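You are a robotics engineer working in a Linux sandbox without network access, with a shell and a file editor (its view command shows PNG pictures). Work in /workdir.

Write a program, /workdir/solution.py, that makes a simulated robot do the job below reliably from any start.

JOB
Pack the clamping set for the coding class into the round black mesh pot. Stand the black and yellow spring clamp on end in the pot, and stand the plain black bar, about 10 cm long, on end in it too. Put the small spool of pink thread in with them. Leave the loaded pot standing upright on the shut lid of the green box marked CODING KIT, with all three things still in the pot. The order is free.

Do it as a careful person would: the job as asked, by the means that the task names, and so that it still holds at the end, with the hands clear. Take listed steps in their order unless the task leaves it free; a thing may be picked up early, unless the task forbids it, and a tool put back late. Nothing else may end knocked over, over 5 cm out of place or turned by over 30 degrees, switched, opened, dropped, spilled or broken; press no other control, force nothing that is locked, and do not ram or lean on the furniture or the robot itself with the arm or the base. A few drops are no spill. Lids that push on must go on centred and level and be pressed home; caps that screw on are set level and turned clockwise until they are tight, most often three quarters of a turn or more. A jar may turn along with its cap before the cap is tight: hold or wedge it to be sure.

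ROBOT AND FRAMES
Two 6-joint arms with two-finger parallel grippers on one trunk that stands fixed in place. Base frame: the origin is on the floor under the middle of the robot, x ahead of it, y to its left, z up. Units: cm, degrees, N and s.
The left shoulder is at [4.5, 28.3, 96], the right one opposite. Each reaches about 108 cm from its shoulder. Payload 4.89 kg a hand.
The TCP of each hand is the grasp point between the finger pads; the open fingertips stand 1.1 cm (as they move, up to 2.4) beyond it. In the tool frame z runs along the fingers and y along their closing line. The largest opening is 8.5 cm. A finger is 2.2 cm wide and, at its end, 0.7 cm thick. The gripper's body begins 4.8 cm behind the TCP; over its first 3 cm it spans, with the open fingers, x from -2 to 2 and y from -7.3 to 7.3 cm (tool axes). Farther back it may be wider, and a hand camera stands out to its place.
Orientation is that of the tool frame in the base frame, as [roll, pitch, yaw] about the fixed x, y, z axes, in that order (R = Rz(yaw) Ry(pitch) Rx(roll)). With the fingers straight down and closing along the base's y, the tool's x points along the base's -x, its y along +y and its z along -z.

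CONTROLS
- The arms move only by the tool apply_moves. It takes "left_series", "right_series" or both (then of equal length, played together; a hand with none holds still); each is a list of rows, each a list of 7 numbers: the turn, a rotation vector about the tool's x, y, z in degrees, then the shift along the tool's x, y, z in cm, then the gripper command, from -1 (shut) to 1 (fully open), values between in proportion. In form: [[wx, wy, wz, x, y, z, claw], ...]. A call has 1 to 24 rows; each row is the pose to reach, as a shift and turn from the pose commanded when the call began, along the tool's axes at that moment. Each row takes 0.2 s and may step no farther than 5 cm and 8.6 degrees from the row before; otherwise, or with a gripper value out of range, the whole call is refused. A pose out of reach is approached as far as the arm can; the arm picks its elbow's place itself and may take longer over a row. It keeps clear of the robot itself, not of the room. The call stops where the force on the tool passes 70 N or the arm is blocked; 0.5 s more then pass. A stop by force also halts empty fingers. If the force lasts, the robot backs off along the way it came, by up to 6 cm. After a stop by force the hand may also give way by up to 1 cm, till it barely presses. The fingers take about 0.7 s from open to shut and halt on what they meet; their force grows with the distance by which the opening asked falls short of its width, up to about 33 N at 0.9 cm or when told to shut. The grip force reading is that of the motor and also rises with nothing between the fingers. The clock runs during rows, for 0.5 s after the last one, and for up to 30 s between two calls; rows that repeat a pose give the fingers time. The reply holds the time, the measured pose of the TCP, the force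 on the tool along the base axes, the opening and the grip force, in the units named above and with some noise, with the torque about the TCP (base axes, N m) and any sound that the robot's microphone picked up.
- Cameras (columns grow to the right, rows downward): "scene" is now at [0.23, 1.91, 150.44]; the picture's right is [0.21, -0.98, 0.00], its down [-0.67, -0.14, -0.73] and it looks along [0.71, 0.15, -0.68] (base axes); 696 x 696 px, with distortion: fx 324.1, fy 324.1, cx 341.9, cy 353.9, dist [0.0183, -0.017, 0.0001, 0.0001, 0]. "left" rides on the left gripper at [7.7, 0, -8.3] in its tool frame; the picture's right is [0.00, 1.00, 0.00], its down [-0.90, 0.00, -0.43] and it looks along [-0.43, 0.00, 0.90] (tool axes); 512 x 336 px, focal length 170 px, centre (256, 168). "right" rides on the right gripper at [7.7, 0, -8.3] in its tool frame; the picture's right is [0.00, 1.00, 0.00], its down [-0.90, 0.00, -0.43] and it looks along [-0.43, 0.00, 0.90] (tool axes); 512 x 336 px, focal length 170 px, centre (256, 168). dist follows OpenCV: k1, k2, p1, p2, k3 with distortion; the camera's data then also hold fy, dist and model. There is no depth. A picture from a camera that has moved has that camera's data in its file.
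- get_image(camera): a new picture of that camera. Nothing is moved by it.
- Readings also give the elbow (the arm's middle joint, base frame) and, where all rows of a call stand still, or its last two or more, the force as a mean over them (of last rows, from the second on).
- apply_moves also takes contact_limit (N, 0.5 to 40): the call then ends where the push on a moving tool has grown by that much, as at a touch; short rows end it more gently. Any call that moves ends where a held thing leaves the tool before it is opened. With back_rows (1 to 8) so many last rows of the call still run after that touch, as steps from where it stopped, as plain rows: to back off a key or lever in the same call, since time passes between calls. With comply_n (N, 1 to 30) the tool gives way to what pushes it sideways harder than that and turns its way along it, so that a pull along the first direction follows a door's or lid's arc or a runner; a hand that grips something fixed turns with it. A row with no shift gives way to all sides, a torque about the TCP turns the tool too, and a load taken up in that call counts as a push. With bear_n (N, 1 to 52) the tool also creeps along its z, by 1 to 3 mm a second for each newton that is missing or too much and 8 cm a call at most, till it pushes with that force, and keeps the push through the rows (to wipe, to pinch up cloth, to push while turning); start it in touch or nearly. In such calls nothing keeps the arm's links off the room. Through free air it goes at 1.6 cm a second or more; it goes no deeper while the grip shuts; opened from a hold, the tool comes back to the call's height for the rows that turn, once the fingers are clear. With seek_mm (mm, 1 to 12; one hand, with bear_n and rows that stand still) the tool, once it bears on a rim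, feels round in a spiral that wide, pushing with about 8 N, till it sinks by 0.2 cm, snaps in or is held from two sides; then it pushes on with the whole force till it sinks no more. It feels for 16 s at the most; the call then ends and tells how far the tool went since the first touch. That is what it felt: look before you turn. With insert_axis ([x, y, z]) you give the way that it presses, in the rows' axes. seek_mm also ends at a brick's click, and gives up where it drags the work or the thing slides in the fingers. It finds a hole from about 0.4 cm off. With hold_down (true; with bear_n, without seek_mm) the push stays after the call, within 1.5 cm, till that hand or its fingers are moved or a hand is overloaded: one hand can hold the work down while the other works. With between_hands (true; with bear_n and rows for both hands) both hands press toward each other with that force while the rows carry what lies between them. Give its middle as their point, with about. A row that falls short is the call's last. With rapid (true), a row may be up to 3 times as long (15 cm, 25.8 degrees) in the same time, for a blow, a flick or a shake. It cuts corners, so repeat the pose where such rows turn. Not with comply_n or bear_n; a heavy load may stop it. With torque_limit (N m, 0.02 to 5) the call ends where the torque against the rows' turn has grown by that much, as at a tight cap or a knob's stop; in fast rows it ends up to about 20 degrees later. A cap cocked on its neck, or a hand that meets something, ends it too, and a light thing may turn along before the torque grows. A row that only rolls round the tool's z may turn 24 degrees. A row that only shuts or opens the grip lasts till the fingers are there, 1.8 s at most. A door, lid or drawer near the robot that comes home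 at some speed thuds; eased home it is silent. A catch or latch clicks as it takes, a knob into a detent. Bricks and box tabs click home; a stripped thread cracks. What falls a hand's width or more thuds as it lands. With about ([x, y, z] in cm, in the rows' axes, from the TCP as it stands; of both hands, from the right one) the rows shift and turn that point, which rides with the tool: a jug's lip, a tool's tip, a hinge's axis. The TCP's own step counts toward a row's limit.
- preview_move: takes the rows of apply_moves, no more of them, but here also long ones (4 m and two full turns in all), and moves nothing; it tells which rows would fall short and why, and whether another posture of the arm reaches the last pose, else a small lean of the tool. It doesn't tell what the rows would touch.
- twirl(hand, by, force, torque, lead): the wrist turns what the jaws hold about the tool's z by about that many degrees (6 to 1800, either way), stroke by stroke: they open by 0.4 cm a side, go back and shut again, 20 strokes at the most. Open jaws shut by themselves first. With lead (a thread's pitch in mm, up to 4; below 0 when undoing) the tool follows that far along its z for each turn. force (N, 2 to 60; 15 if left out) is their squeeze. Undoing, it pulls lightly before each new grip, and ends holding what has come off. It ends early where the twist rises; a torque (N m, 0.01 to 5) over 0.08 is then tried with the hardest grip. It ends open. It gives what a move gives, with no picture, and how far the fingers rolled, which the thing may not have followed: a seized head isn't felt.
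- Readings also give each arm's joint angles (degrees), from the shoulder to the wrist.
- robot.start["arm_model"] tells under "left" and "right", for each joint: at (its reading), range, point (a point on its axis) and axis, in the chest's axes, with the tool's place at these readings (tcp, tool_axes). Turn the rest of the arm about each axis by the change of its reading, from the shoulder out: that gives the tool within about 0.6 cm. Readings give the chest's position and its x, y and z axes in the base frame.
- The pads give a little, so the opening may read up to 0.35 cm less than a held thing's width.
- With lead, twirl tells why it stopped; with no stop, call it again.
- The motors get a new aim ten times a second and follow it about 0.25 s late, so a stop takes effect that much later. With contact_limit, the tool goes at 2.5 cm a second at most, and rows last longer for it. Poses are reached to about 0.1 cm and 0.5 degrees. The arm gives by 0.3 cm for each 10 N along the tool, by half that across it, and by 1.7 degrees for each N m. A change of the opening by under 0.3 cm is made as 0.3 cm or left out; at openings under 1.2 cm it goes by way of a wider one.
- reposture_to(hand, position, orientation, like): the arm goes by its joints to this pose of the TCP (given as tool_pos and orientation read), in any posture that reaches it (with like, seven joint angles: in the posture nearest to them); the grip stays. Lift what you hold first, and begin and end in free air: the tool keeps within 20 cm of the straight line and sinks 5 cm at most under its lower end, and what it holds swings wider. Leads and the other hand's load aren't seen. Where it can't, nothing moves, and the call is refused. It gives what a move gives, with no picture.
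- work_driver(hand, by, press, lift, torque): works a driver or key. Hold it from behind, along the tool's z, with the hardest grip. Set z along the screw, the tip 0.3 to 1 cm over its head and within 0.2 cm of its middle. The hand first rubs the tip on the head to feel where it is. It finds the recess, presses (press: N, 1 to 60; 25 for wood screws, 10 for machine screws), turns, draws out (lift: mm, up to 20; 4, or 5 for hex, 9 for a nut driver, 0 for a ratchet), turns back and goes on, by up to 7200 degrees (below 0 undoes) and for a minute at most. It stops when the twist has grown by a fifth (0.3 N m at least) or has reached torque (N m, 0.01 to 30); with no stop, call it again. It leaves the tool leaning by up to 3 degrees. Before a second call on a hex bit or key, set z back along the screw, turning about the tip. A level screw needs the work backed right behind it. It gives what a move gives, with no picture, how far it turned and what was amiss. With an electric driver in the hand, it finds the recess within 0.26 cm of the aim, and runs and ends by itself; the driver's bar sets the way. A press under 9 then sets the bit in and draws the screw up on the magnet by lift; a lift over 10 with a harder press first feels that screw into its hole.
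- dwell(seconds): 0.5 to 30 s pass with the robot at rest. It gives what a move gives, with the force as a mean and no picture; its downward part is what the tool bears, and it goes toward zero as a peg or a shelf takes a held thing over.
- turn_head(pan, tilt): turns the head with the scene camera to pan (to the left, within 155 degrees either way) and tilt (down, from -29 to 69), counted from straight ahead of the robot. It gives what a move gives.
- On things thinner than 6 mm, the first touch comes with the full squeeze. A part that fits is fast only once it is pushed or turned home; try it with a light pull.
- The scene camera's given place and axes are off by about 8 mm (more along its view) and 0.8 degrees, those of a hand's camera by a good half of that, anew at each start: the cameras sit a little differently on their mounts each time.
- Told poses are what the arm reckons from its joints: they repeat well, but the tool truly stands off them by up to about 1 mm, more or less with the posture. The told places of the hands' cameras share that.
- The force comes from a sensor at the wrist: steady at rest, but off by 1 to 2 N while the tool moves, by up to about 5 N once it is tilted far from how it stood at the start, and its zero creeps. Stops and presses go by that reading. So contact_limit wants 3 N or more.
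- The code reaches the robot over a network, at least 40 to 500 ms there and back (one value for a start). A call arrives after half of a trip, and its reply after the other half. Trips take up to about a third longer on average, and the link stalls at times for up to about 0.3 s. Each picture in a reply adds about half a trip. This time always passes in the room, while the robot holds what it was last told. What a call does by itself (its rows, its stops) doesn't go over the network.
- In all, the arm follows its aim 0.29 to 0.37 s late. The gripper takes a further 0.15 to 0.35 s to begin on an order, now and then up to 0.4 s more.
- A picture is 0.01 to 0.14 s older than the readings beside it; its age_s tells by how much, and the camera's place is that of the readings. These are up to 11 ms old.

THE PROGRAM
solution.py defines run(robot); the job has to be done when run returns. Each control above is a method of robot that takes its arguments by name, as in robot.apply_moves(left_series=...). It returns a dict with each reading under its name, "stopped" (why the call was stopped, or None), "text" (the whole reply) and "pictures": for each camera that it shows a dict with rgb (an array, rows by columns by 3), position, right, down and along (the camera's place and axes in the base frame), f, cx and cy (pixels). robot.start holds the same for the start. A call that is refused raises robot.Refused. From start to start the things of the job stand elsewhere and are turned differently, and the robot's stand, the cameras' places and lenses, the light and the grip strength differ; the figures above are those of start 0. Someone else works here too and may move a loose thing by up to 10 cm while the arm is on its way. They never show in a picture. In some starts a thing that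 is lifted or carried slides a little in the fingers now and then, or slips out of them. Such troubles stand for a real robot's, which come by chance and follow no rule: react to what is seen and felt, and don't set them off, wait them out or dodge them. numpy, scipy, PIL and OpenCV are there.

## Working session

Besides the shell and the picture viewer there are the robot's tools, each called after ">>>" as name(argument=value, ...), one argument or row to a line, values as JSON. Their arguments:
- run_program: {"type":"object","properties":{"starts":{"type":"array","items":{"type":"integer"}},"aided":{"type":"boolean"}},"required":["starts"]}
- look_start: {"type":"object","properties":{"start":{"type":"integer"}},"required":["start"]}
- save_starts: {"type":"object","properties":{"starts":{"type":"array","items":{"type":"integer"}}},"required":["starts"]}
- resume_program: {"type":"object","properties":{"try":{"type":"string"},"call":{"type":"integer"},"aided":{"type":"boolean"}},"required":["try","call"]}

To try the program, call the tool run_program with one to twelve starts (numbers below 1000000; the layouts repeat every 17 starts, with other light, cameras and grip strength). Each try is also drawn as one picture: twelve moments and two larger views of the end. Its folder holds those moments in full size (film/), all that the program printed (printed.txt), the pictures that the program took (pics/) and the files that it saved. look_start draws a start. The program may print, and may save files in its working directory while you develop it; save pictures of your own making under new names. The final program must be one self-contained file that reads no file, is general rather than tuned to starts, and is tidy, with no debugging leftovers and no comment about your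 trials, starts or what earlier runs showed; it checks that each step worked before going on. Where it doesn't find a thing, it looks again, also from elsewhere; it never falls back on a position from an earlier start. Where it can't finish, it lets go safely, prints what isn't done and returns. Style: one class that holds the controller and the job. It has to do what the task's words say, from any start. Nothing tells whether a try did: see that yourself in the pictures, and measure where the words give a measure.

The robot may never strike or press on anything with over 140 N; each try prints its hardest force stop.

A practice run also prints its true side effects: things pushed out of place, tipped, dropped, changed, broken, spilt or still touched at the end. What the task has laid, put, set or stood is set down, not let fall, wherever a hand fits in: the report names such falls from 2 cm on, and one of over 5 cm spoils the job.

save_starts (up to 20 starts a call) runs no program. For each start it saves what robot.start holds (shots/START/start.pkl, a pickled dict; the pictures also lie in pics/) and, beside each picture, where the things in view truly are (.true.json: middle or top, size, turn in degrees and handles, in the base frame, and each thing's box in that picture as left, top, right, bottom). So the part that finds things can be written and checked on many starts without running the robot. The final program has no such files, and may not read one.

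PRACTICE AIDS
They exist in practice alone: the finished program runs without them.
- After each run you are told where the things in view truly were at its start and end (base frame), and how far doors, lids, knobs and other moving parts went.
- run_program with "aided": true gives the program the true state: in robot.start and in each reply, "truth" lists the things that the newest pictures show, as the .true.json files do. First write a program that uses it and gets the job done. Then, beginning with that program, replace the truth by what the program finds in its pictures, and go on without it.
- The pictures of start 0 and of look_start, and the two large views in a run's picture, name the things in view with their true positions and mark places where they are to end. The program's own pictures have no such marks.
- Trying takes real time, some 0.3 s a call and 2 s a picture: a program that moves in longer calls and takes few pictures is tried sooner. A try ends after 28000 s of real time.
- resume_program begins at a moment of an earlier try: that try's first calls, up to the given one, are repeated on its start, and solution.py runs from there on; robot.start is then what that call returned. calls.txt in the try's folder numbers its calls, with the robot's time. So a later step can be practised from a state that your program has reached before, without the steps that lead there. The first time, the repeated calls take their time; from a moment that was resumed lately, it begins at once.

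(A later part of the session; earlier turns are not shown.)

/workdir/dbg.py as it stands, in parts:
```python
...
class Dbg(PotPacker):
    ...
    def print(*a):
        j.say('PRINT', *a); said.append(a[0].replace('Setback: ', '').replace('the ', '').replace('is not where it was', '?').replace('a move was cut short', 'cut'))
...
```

>>> run_program(
  starts=[129,130,131,132,133,134,135,136,137,138,139,140],
)

```text
start 129: the program ran to its end; ended at 306 s after 152 calls; force stops 0; side effects: none; picture: runs/048_start129/film.png
truly, at the start (base frame, cm): thread spool middle [65.3, -6.2, 83.6], turned 98.0 degrees; pen pot middle [61.2, 14.9, 86.4], turned -138.0 degrees; spring clamp middle [70.8, 42.7, 82.7], turned -82.0 degrees; black spacer bar middle [53.2, -21.4, 82.4], turned 29.0 degrees; kit box middle [97.0, 11.3, 103.4], turned -91.0 degrees
truly, at the end (base frame, cm): thread spool middle [97.3, 9.2, 109.2], turned 52.0 degrees; pen pot middle [95.6, 10.5, 111.6], turned -141.0 degrees; spring clamp middle [95.8, 8.6, 114.7], turned -171.0 degrees; black spacer bar middle [97.1, 11.9, 112.1], turned -46.0 degrees; kit box middle [97.0, 11.3, 103.4], turned -91.0 degrees
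truly, parts that move: spray bottle trigger turns from 0 (shut) to 20 (open) degrees: -0 at the start, -0 to -0 on the way, -0 at the end; science class set lid turns from 0 (shut) to 130 (open) degrees: -0 at the start, -0 to -0 on the way, -0 at the end; coding kit lid turns from 0 (shut) to 130 (open) degrees: -0 at the start, -0 to -0 on the way, -0 at the end; first circuits lid turns from 0 (shut) to 130 (open) degrees: -0 at the start, -0 to -0 on the way, -0 at the end; motors kit lid turns from 0 (shut) to 130 (open) degrees: -0 at the start, -0 to -0 on the way, -0 at the end; middle window handle turns from 0 (shut) to 110 (open) degrees: -0 at the start, -0 to -0 on the way, -0 at the end
Done.

start 130: the program ran to its end; ended at 376 s after 210 calls; force stops 0; side effects: none; picture: runs/048_start130/film.png
truly, at the start (base frame, cm): thread spool middle [46.9, -17.0, 83.6], turned 158.0 degrees; pen pot middle [59.3, 2.7, 86.4], turned 99.0 degrees; spring clamp middle [59.1, 25.6, 82.7], turned 166.0 degrees; black spacer bar middle [69.3, -18.6, 82.4], turned 104.0 degrees; kit box middle [92.0, 6.3, 103.4], turned -91.0 degrees
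truly, at the end (base frame, cm): thread spool middle [91.9, 4.3, 109.2], turned 111.0 degrees; pen pot middle [90.4, 5.6, 111.6], turned 101.0 degrees; spring clamp middle [90.5, 3.4, 114.7], turned -176.0 degrees; black spacer bar middle [92.2, 6.9, 112.1], turned 135.0 degrees; kit box middle [92.0, 6.3, 103.4], turned -91.0 degrees; lamp pouch middle [45.6, -50.2, 82.3], turned -48.0 degrees
truly, parts that move: spray bottle trigger turns from 0 (shut) to 20 (open) degrees: -0 at the start, -0 to -0 on the way, -0 at the end; science class set lid turns from 0 (shut) to 130 (open) degrees: -0 at the start, -0 to -0 on the way, -0 at the end; coding kit lid turns from 0 (shut) to 130 (open) degrees: -0 at the start, -0 to -0 on the way, -0 at the end; first circuits lid turns from 0 (shut) to 130 (open) degrees: -0 at the start, -0 to -0 on the way, -0 at the end; motors kit lid turns from 0 (shut) to 130 (open) degrees: -0 at the start, -0 to -0 on the way, -0 at the end; middle window handle turns from 0 (shut) to 110 (open) degrees: -0 at the start, -0 to -0 on the way, -0 at the end
Setback: the bar is not where it was.
Done.

start 131: the program ran to its end; ended at 314 s after 154 calls; force stops 0; side effects: none; picture: runs/048_start131/film.png
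truly, at the start (base frame, cm): thread spool middle [72.9, -2.1, 83.6], turned 133.0 degrees; pen pot middle [58.0, -6.3, 86.4], turned 145.0 degrees; spring clamp middle [58.6, 14.6, 82.7], turned 39.0 degrees; black spacer bar middle [77.4, -18.2, 82.4], turned -158.0 degrees; kit box middle [97.0, 1.3, 103.4], turned -91.0 degrees
truly, at the end (base frame, cm): thread spool middle [96.9, -0.5, 109.2], turned 112.0 degrees; pen pot middle [95.3, 0.9, 111.6], turned 148.0 degrees; spring clamp middle [95.5, -1.3, 114.6], turned -177.0 degrees; black spacer bar middle [97.0, 2.0, 112.1], turned 125.0 degrees; kit box middle [97.0, 1.2, 103.4], turned -91.0 degrees; lamp pouch middle [50.6, -55.2, 82.3], turned -48.0 degrees
truly, parts that move: science class set lid turns from 0 (shut) to 130 (open) degrees: -0 at the start, -0 to -0 on the way, -0 at the end; first circuits lid turns from 0 (shut) to 130 (open) degrees: -0 at the start, -0 to -0 on the way, -0 at the end; coding kit lid turns from 0 (shut) to 130 (open) degrees: -0 at the start, -0 to -0 on the way, -0 at the end; motors kit lid turns from 0 (shut) to 130 (open) degrees: -0 at the start, -0 to -0 on the way, -0 at the end; spray bottle trigger turns from 0 (shut) to 20 (open) degrees: -0 at the start, -0 to -0 on the way, -0 at the end; middle window handle turns from 0 (shut) to 110 (open) degrees: -0 at the start, -0 to -0 on the way, -0 at the end
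Done.

start 132: the program ran to its end; ended at 274 s after 152 calls; force stops 0; side effects: none; picture: runs/048_start132/film.png
truly, at the start (base frame, cm): thread spool middle [49.7, 6.9, 83.6], turned -152.0 degrees; pen pot middle [69.7, 5.1, 86.4], turned 6.0 degrees; spring clamp middle [57.7, 24.9, 82.7], turned -121.0 degrees; black spacer bar middle [68.5, -20.1, 82.4], turned 55.0 degrees; kit box middle [92.0, 6.3, 103.4], turned -91.0 degrees
truly, at the end (base frame, cm): thread spool middle [91.8, 3.8, 109.2], turned 163.0 degrees; pen pot middle [90.3, 5.3, 111.6], turned 15.0 degrees; spring clamp middle [90.4, 3.1, 114.6], turned -179.0 degrees; black spacer bar middle [92.4, 6.6, 112.1], turned -53.0 degrees; kit box middle [92.0, 6.3, 103.4], turned -91.0 degrees; lamp pouch middle [45.6, -50.2, 82.3], turned -48.0 degrees
truly, parts that move: spray bottle trigger turns from 0 (shut) to 20 (open) degrees: -0 at the start, -0 to -0 on the way, -0 at the end; science class set lid turns from 0 (shut) to 130 (open) degrees: -0 at the start, -0 to -0 on the way, -0 at the end; coding kit lid turns from 0 (shut) to 130 (open) degrees: -0 at the start, -0 to -0 on the way, -0 at the end; motors kit lid turns from 0 (shut) to 130 (open) degrees: -0 at the start, -0 to -0 on the way, -0 at the end; first circuits lid turns from 0 (shut) to 130 (open) degrees: -0 at the start, -0 to -0 on the way, -0 at the end; middle window handle turns from 0 (shut) to 110 (open) degrees: -0 at the start, -0 to -0 on the way, -0 at the end
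Setback: the spool does not go into the pot.
Done.

start 133: the program ran to its end; ended at 400 s after 229 calls; force stops 0; side effects: none; picture: runs/048_start133/film.png
truly, at the start (base frame, cm): thread spool middle [70.7, -2.0, 83.6], turned -1.0 degrees; pen pot middle [60.3, 3.3, 86.4], turned -27.0 degrees; spring clamp middle [57.5, 38.4, 82.7], turned 10.0 degrees; black spacer bar middle [72.5, -14.2, 82.4], turned -132.0 degrees; kit box middle [97.0, 1.3, 103.4], turned -91.0 degrees
truly, at the end (base frame, cm): thread spool middle [97.3, -1.1, 109.2], turned 21.0 degrees; pen pot middle [95.6, 0.2, 111.6], turned -27.0 degrees; spring clamp middle [96.0, -1.9, 114.6], turned -172.0 degrees; black spacer bar middle [97.3, 1.4, 112.1], turned -55.0 degrees; kit box middle [97.0, 1.3, 103.4], turned -91.0 degrees; lamp pouch middle [50.6, -55.2, 82.3], turned -48.0 degrees
truly, parts that move: spray bottle trigger turns from 0 (shut) to 20 (open) degrees: -0 at the start, -0 to -0 on the way, -0 at the end; science class set lid turns from 0 (shut) to 130 (open) degrees: -0 at the start, -0 to -0 on the way, -0 at the end; coding kit lid turns from 0 (shut) to 130 (open) degrees: -0 at the start, -0 to -0 on the way, -0 at the end; first circuits lid turns from 0 (shut) to 130 (open) degrees: -0 at the start, -0 to -0 on the way, -0 at the end; motors kit lid turns from 0 (shut) to 130 (open) degrees: -0 at the start, -0 to -0 on the way, -0 at the end; middle window handle turns from 0 (shut) to 110 (open) degrees: -0 at the start, -0 to -0 on the way, -0 at the end
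Setback: a move was cut short.
Setback: a move was cut short.
Done.

start 134: the program ran to its end; ended at 292 s after 157 calls; force stops 0; side effects: none; picture: runs/048_start134/film.png
truly, at the start (base frame, cm): thread spool middle [75.6, 9.6, 83.6], turned 40.0 degrees; pen pot middle [73.5, -5.1, 86.4], turned 175.0 degrees; spring clamp middle [68.1, 23.4, 82.7], turned -9.0 degrees; black spacer bar middle [56.9, -4.7, 82.4], turned -99.0 degrees; kit box middle [97.0, 6.3, 103.4], turned -91.0 degrees
truly, at the end (base frame, cm): thread spool middle [97.5, 4.7, 109.2], turned 16.0 degrees; pen pot middle [95.5, 5.5, 111.6], turned -171.0 degrees; spring clamp middle [96.4, 3.6, 114.6], turned -156.0 degrees; black spacer bar middle [96.6, 7.2, 112.1], turned 149.0 degrees; kit box middle [97.0, 6.3, 103.4], turned -91.0 degrees; lamp pouch middle [50.6, -50.2, 82.3], turned -48.0 degrees
truly, parts that move: science class set lid turns from 0 (shut) to 130 (open) degrees: -0 at the start, -0 to -0 on the way, -0 at the end; motors kit lid turns from 0 (shut) to 130 (open) degrees: -0 at the start, -0 to -0 on the way, -0 at the end; coding kit lid turns from 0 (shut) to 130 (open) degrees: -0 at the start, -0 to -0 on the way, -0 at the end; first circuits lid turns from 0 (shut) to 130 (open) degrees: -0 at the start, -0 to -0 on the way, -0 at the end; spray bottle trigger turns from 0 (shut) to 20 (open) degrees: -0 at the start, -0 to -0 on the way, -0 at the end; middle window handle turns from 0 (shut) to 110 (open) degrees: -0 at the start, -0 to -0 on the way, -0 at the end
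Done.

start 135: the program ran to its end; ended at 1577 s after 835 calls; force stops 0; side effects: thread on the floor; picture: runs/048_start135/film.png
truly, at the start (base frame, cm): thread spool middle [53.9, -11.6, 83.6], turned -42.0 degrees; pen pot middle [59.8, -2.5, 86.4], turned -73.0 degrees; spring clamp middle [49.3, 33.6, 82.7], turned -159.0 degrees; black spacer bar middle [63.5, -15.8, 82.4], turned 86.0 degrees; kit box middle [87.0, 1.3, 103.4], turned -91.0 degrees; spray bottle trigger middle [79.0, 17.7, 104.0], turned to -0.0 degrees (shut 0.0, open 20.0)
truly, at the end (base frame, cm): thread spool middle [39.6, -3.6, 1.4], turned -70.0 degrees; pen pot middle [59.8, -2.5, 86.4], turned -73.0 degrees; spring clamp middle [49.3, 33.6, 82.7], turned -159.0 degrees; black spacer bar middle [63.5, -15.8, 82.4], turned 86.0 degrees; kit box middle [87.0, 1.3, 103.4], turned -91.0 degrees; lamp pouch middle [40.6, -55.2, 82.3], turned -48.0 degrees; light sensor pouch middle [44.9, -47.0, 82.2], turned -119.0 degrees; beeper pouch middle [46.6, -59.8, 82.2], turned -30.0 degrees; fan pouch middle [47.0, -67.1, 83.6], turned -60.0 degrees; push switch pouch middle [51.2, -55.2, 82.4], turned -34.0 degrees
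truly, parts that move: spray bottle trigger turns from 0 (shut) to 20 (open) degrees: -0 at the start, -0 to -0 on the way, -0 at the end; science class set lid turns from 0 (shut) to 130 (open) degrees: -0 at the start, -0 to -0 on the way, -0 at the end; coding kit lid turns from 0 (shut) to 130 (open) degrees: -0 at the start, -0 to -0 on the way, -0 at the end; motors kit lid turns from 0 (shut) to 130 (open) degrees: -0 at the start, -0 to -0 on the way, -0 at the end; first circuits lid turns from 0 (shut) to 130 (open) degrees: -0 at the start, -0 to -0 on the way, -0 at the end; test key slides from 0 (shut) to 2 (open) mm: -0 at the start, -0 to -0 on the way, -0 at the end; tester spring contact slides from 0 (shut) to 4 (open) mm: -0 at the start, -0 to -0 on the way, -0 at the end
Setback: a move was cut short.
Setback: the spool is off its place.
Setback: a move was cut short.
Setback: the spool is not where it was.
Setback: the spool is not where it was.
Setback: the spool is not where it was.
Setback: the spool is not where it was.
Setback: the spool is not where it was.
Setback: the spool is not where it was.
Setback: the spool is not where it was.
Setback: the spool is not where it was.
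Setback: the spool is not where it was.
Setback: the spool is not where it was.
Setback: the spool is not where it was.
Setback: the spool is not where it was.
Setback: the spool is not where it was.
Setback: the spool is not where it was.
Setback: the spool is not where it was.
Setback: the spool is not where it was.
Setback: the spool is not where it was.
Setback: the spool is not where it was.
Setback: the spool is not where it was.
Setback: the spool is not where it was.
Setback: the spool is not where it was.
Setback: the spool is not where it was.
Setback: the spool is not where it was.
Setback: the spool is not where it was.
Setback: the spool is not where it was.
Setback: the spool is not where it was.
Setback: the spool is not where it was.
Setback: the spool is not where it was.
Setback: the spool is not where it was.
Setback: the spool is not where it was.
Setback: the spool is not where it was.
Setback: the spool is not where it was.
Not done: the spool is not in the pot; the bar is not in the pot; the clamp is not in the pot; the pot does not stand on the lid.

start 136: the program ran to its end; ended at 304 s after 152 calls; force stops 0; side effects: none; picture: runs/048_start136/film.png
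truly, at the start (base frame, cm): thread spool middle [53.9, 17.3, 83.6], turned -173.0 degrees; pen pot middle [68.0, 9.0, 86.4], turned 110.0 degrees; spring clamp middle [51.9, 29.7, 82.7], turned -121.0 degrees; black spacer bar middle [58.9, -5.3, 82.4], turned -159.0 degrees; kit box middle [92.0, 11.3, 103.4], turned -91.0 degrees
truly, at the end (base frame, cm): thread spool middle [92.0, 11.9, 109.2], turned -136.0 degrees; pen pot middle [90.1, 10.8, 111.6], turned 108.0 degrees; spring clamp middle [89.7, 8.7, 114.6], turned 166.0 degrees; black spacer bar middle [91.6, 9.3, 112.1], turned 43.0 degrees; kit box middle [92.0, 11.3, 103.4], turned -91.0 degrees; lamp pouch middle [45.6, -45.2, 82.3], turned -48.0 degrees; fan pouch middle [52.0, -57.1, 83.6], turned -60.0 degrees
truly, parts that move: spray bottle trigger turns from 0 (shut) to 20 (open) degrees: -0 at the start, -0 to -0 on the way, -0 at the end; science class set lid turns from 0 (shut) to 130 (open) degrees: -0 at the start, -0 to -0 on the way, -0 at the end; coding kit lid turns from 0 (shut) to 130 (open) degrees: -0 at the start, -0 to -0 on the way, -0 at the end; motors kit lid turns from 0 (shut) to 130 (open) degrees: -0 at the start, -0 to -0 on the way, -0 at the end; first circuits lid turns from 0 (shut) to 130 (open) degrees: -0 at the start, -0 to -0 on the way, -0 at the end; middle window handle turns from 0 (shut) to 110 (open) degrees: -0 at the start, -0 to -0 on the way, -0 at the end
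Done.

start 137: the program ran to its end; ended at 282 s after 153 calls; force stops 0; side effects: none; picture: runs/048_start137/film.png
truly, at the start (base frame, cm): thread spool middle [52.0, -18.7, 83.6], turned -100.0 degrees; pen pot middle [69.4, -3.4, 86.4], turned 159.0 degrees; spring clamp middle [60.0, 44.7, 82.7], turned -74.0 degrees; black spacer bar middle [65.5, -20.0, 82.4], turned -149.0 degrees; kit box middle [92.0, 1.3, 103.4], turned -91.0 degrees
truly, at the end (base frame, cm): thread spool middle [92.4, 2.5, 109.2], turned -61.0 degrees; pen pot middle [90.7, 1.3, 111.6], turned 153.0 degrees; spring clamp middle [90.5, -0.9, 114.6], turned 174.0 degrees; black spacer bar middle [92.3, -0.1, 112.1], turned 46.0 degrees; kit box middle [92.0, 1.3, 103.4], turned -91.0 degrees; lamp pouch middle [45.6, -55.2, 82.3], turned -48.0 degrees; light sensor pouch middle [49.9, -47.0, 82.2], turned -119.0 degrees
truly, parts that move: spray bottle trigger turns from 0 (shut) to 20 (open) degrees: -0 at the start, -0 to -0 on the way, -0 at the end; science class set lid turns from 0 (shut) to 130 (open) degrees: -0 at the start, -0 to -0 on the way, -0 at the end; coding kit lid turns from 0 (shut) to 130 (open) degrees: -0 at the start, -0 to -0 on the way, -0 at the end; motors kit lid turns from 0 (shut) to 130 (open) degrees: -0 at the start, -0 to -0 on the way, -0 at the end; first circuits lid turns from 0 (shut) to 130 (open) degrees: -0 at the start, -0 to -0 on the way, -0 at the end; middle window handle turns from 0 (shut) to 110 (open) degrees: -0 at the start, -0 to -0 on the way, -0 at the end
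Done.

start 138: the program ran to its end; ended at 523 s after 299 calls; force stops 0; side effects: none; picture: runs/048_start138/film.png
truly, at the start (base frame, cm): thread spool middle [72.5, 15.7, 83.6], turned 120.0 degrees; pen pot middle [66.8, 3.2, 86.4], turned -1.0 degrees; spring clamp middle [62.8, 49.6, 82.7], turned -129.0 degrees; black spacer bar middle [65.7, -8.3, 82.4], turned 15.0 degrees; kit box middle [97.0, 6.3, 103.4], turned -91.0 degrees
truly, at the end (base frame, cm): thread spool middle [97.4, 4.9, 109.2], turned 29.0 degrees; pen pot middle [95.5, 5.9, 111.6], turned 9.0 degrees; spring clamp middle [96.3, 3.8, 114.6], turned -164.0 degrees; black spacer bar middle [96.8, 7.5, 112.1], turned 141.0 degrees; kit box middle [97.0, 6.3, 103.4], turned -91.0 degrees; lamp pouch middle [50.6, -50.2, 82.3], turned -48.0 degrees
truly, parts that move: science class set lid turns from 0 (shut) to 130 (open) degrees: -0 at the start, -0 to -0 on the way, -0 at the end; coding kit lid turns from 0 (shut) to 130 (open) degrees: -0 at the start, -0 to -0 on the way, -0 at the end; spray bottle trigger turns from 0 (shut) to 20 (open) degrees: -0 at the start, -0 to -0 on the way, -0 at the end; motors kit lid turns from 0 (shut) to 130 (open) degrees: -0 at the start, -0 to -0 on the way, -0 at the end; first circuits lid turns from 0 (shut) to 130 (open) degrees: -0 at the start, -0 to -0 on the way, -0 at the end; middle window handle turns from 0 (shut) to 110 (open) degrees: -0 at the start, -0 to -0 on the way, -0 at the end
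Setback: the spool is not where it was.
Setback: a move was cut short.
Setback: the spool is off its place.
Setback: a move was cut short.
Setback: the spool is off its place.
Setback: the spool is off its place.
Done.

start 139: the program ran to its end; ended at 444 s after 222 calls; force stops 0; side effects: none; picture: runs/048_start139/film.png
truly, at the start (base frame, cm): thread spool middle [58.3, -13.4, 83.6], turned 70.0 degrees; pen pot middle [53.8, -6.2, 86.4], turned 177.0 degrees; spring clamp middle [57.2, 17.7, 82.7], turned -102.0 degrees; black spacer bar middle [53.9, -21.1, 82.4], turned -106.0 degrees; kit box middle [92.0, 1.3, 103.4], turned -91.0 degrees
truly, at the end (base frame, cm): thread spool middle [91.8, -1.3, 109.2], turned -100.0 degrees; pen pot middle [90.8, 0.6, 111.6], turned 151.0 degrees; spring clamp middle [90.3, -1.4, 114.6], turned 163.0 degrees; black spacer bar middle [93.3, 1.1, 112.1], turned 99.0 degrees; kit box middle [92.0, 1.3, 103.4], turned -91.0 degrees; lamp pouch middle [45.6, -55.2, 82.3], turned -48.0 degrees; light sensor pouch middle [49.9, -47.0, 82.2], turned -119.0 degrees
truly, parts that move: spray bottle trigger turns from 0 (shut) to 20 (open) degrees: -0 at the start, -0 to -0 on the way, -0 at the end; science class set lid turns from 0 (shut) to 130 (open) degrees: -0 at the start, -0 to -0 on the way, -0 at the end; first circuits lid turns from 0 (shut) to 130 (open) degrees: -0 at the start, -0 to -0 on the way, -0 at the end; coding kit lid turns from 0 (shut) to 130 (open) degrees: -0 at the start, -0 to -0 on the way, -0 at the end; motors kit lid turns from 0 (shut) to 130 (open) degrees: -0 at the start, -0 to -0 on the way, -0 at the end; middle window handle turns from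 0 (shut) to 110 (open) degrees: -0 at the start, -0 to -0 on the way, -0 at the end
Setback: the pot has slipped out.
Done.

start 140: the program ran to its end; ended at 364 s after 179 calls; force stops 0; side effects: none; picture: runs/048_start140/film.png
truly, at the start (base frame, cm): thread spool middle [64.4, -8.7, 83.6], turned -144.0 degrees; pen pot middle [54.2, 17.1, 86.4], turned -94.0 degrees; spring clamp middle [58.3, 65.2, 82.7], turned 57.0 degrees; black spacer bar middle [69.4, 13.6, 82.4], turned -119.0 degrees; kit box middle [92.0, 11.3, 103.4], turned -91.0 degrees
truly, at the end (base frame, cm): thread spool middle [92.3, 10.2, 109.2], turned 170.0 degrees; pen pot middle [90.8, 11.6, 111.6], turned -95.0 degrees; spring clamp middle [91.0, 9.4, 114.6], turned 179.0 degrees; black spacer bar middle [92.8, 13.0, 112.1], turned -46.0 degrees; kit box middle [92.0, 11.3, 103.4], turned -91.0 degrees; lamp pouch middle [45.6, -45.2, 82.3], turned -48.0 degrees; fan pouch middle [52.0, -57.1, 83.6], turned -60.0 degrees
truly, parts that move: spray bottle trigger turns from 0 (shut) to 20 (open) degrees: -0 at the start, -0 to -0 on the way, -0 at the end; science class set lid turns from 0 (shut) to 130 (open) degrees: -0 at the start, -0 to -0 on the way, -0 at the end; coding kit lid turns from 0 (shut) to 130 (open) degrees: -0 at the start, -0 to -0 on the way, -0 at the end; first circuits lid turns from 0 (shut) to 130 (open) degrees: -0 at the start, -0 to -0 on the way, -0 at the end; motors kit lid turns from 0 (shut) to 130 (open) degrees: -0 at the start, -0 to -0 on the way, -0 at the end; middle window handle turns from 0 (shut) to 110 (open) degrees: -0 at the start, -0 to -0 on the way, -0 at the end
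Done.
```

```bash
cd /workdir && cmp solution.py fallback3.py && ls runs/048_start135 runs/048_start135/film; head -3 runs/048_start135/calls.txt; for s in 132 133 135 138 139; do echo "== $s"; grep -i -n "stop\|left the tool\|thud" runs/048_start$s/*.txt | cut -c1-170 | head -8; done
```

```text
runs/048_start135:
calls.txt
film
film.png
pics
printed.txt
solution.py

runs/048_start135/film:
00_0s.png
01_49s.png
02_94s.png
03_160s.png
04_236s.png
05_371s.png
06_517s.png
07_760s.png
08_900s.png
09_1123s.png
10_1312s.png
11_1577s.png
1 3.0 s apply_moves
2 4.3 s apply_moves
3 7.2 s apply_moves
== 132
== 133
== 135
== 138
== 139
```

View /workdir/runs/048_start139/film.png

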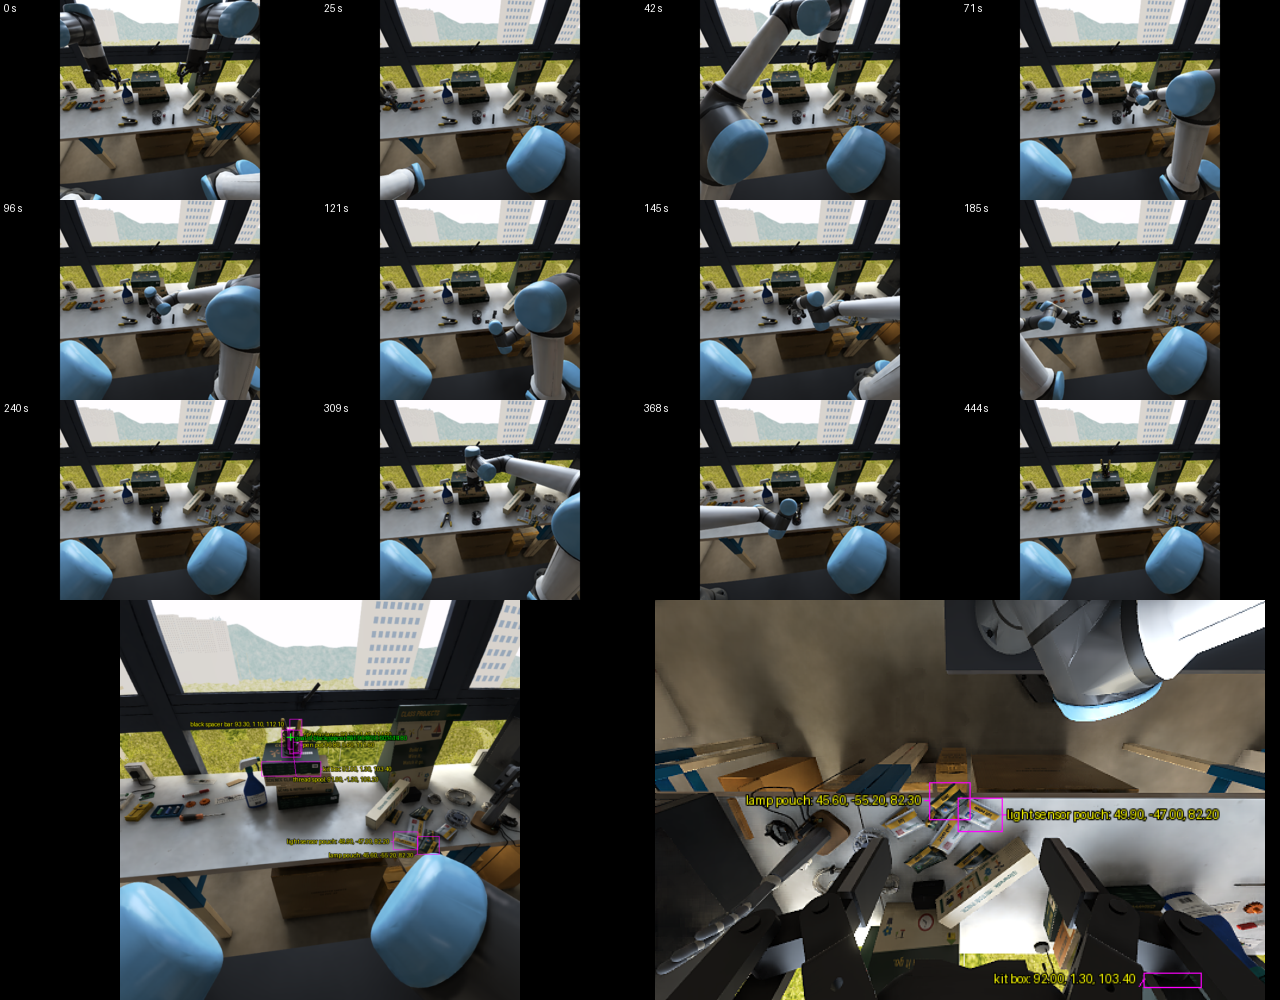

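```bash
cd /workdir && ls runs/048_start135/pics | head -4; python3 - <<'E'
import glob,cv2,numpy as np
rows=[]
for s,a,b in ((135,19,22),(135,33,36),(132,21,24),(138,32,35)):
    F=[f for f in sorted(glob.glob(f'runs/048_start{s}/pics/*.png')+glob.glob(f'runs/048_start{s}/pics/*.jpg'))]
    print(s,len(F),[f.split('/')[-1] for f in F[a:b+1]])
for s in (132,133,135,138):
    L=[l.split() for l in open(f'runs/048_start{s}/calls.txt')]
    print(s,''.join({'apply_moves':'m','get_image':'P','dwell':'d'}.get(l[-1],'?') for l in L[38:215]))
E
```

```text
000_left.json
000_left.png
000_right.json
000_right.png
135 391 ['047_left.png', '050_left.png', '056_right.png', '058_right.png']
135 391 ['095_right.png', '099_right.png', '101_right.png', '105_right.png']
132 44 ['050_left.png', '053_left.png', '060_left.png', '064_left.png']
138 97 ['080_left.png', '083_left.png', '087_left.png', '089_left.png']
132 mPmmPmPmmmdmPdmPdmmmmdmmmPmmmPmPmmmdmPdmmPdmPdmmmmmPdmmmPmmmPmPmmmdmPdmPdmPdmmmmmPddmmmPmmPmPmmmdmPdmdmdmmdmmmPmmm
133 mPmmPmPmmmdmPdmPdmmmmPdmmmPmmmPmPmmmdmPdmdmmmPmPmPmPmPmPmPmPmPmPmPmmPmPmmmdmPdmdmmPmPmPmPmPmPmPmPmPmPmPmmPmPmmmdmPdmmPdmPdmmmmmPdmmmPmmmPmPmmmdmPdmmPdmPdmmmmmPddmmmPmmPmPmmmdmPd
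135 mPmmmPmPmmmdmdmmmPmPmPmPmPmPmPmPmPmPmPmmPmPmmPmPmmmdmPdmdmmPmPmPmPmPmPmPmPmPmPmmPmmPmPmPmPmPmPmPmPmPmPmPmmPmPmPmPmPmPmPmPmPmPmPmmPmPmPmPmPmPmPmPmPmPmPmmPmPmPmPmPmPmPmPmPmPmPmmPm
138 mPmmPmPmmmPmPmPmPmPmPmPmPmPmPmPmmPmPmmmdmPdmdmmmPmPmPmPmPmPmPmPmPmPmPmmPmPmmmmPmPmmmdmPdmdmmmPmPmPmPmPmPmPmPmPmPmPmmPmPmmPmPmmmPmPmmmdmPdmPddmmdmmmPmmPmPmmmdmPdmPdmmmmPdmmmPmmmP
```

```bash
cd /workdir && python3 - <<'E'
import glob,cv2,numpy as np
def pic(s,i):
    F=sorted(f for f in glob.glob(f'runs/048_start{s}/pics/*.png') if not f.split('/')[-1].startswith('000'))
    im=cv2.resize(cv2.imread(F[i]),(384,252),interpolation=cv2.INTER_AREA); cv2.putText(im,f'{s} {F[i].split("/")[-1][:-4]}',(4,14),0,.5,(0,0,255),2); return im
rows=[[pic(132,i) for i in (20,21,22)],[pic(135,i) for i in (30,34,35)]]
cv2.imwrite('v/a.png',np.vstack([np.hstack(r) for r in rows]))
E
```

```text
(no output)
```

View /workdir/v/a.png

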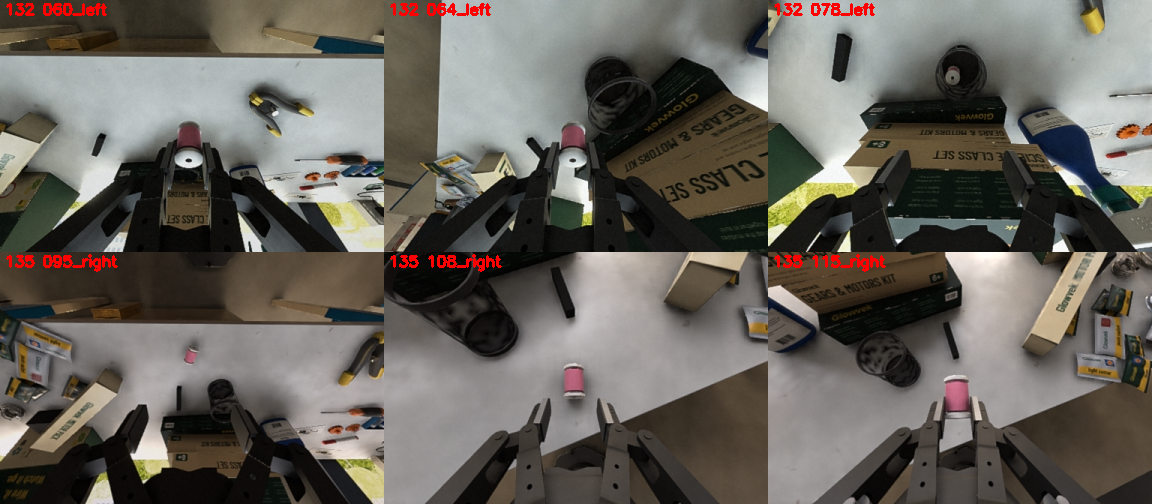

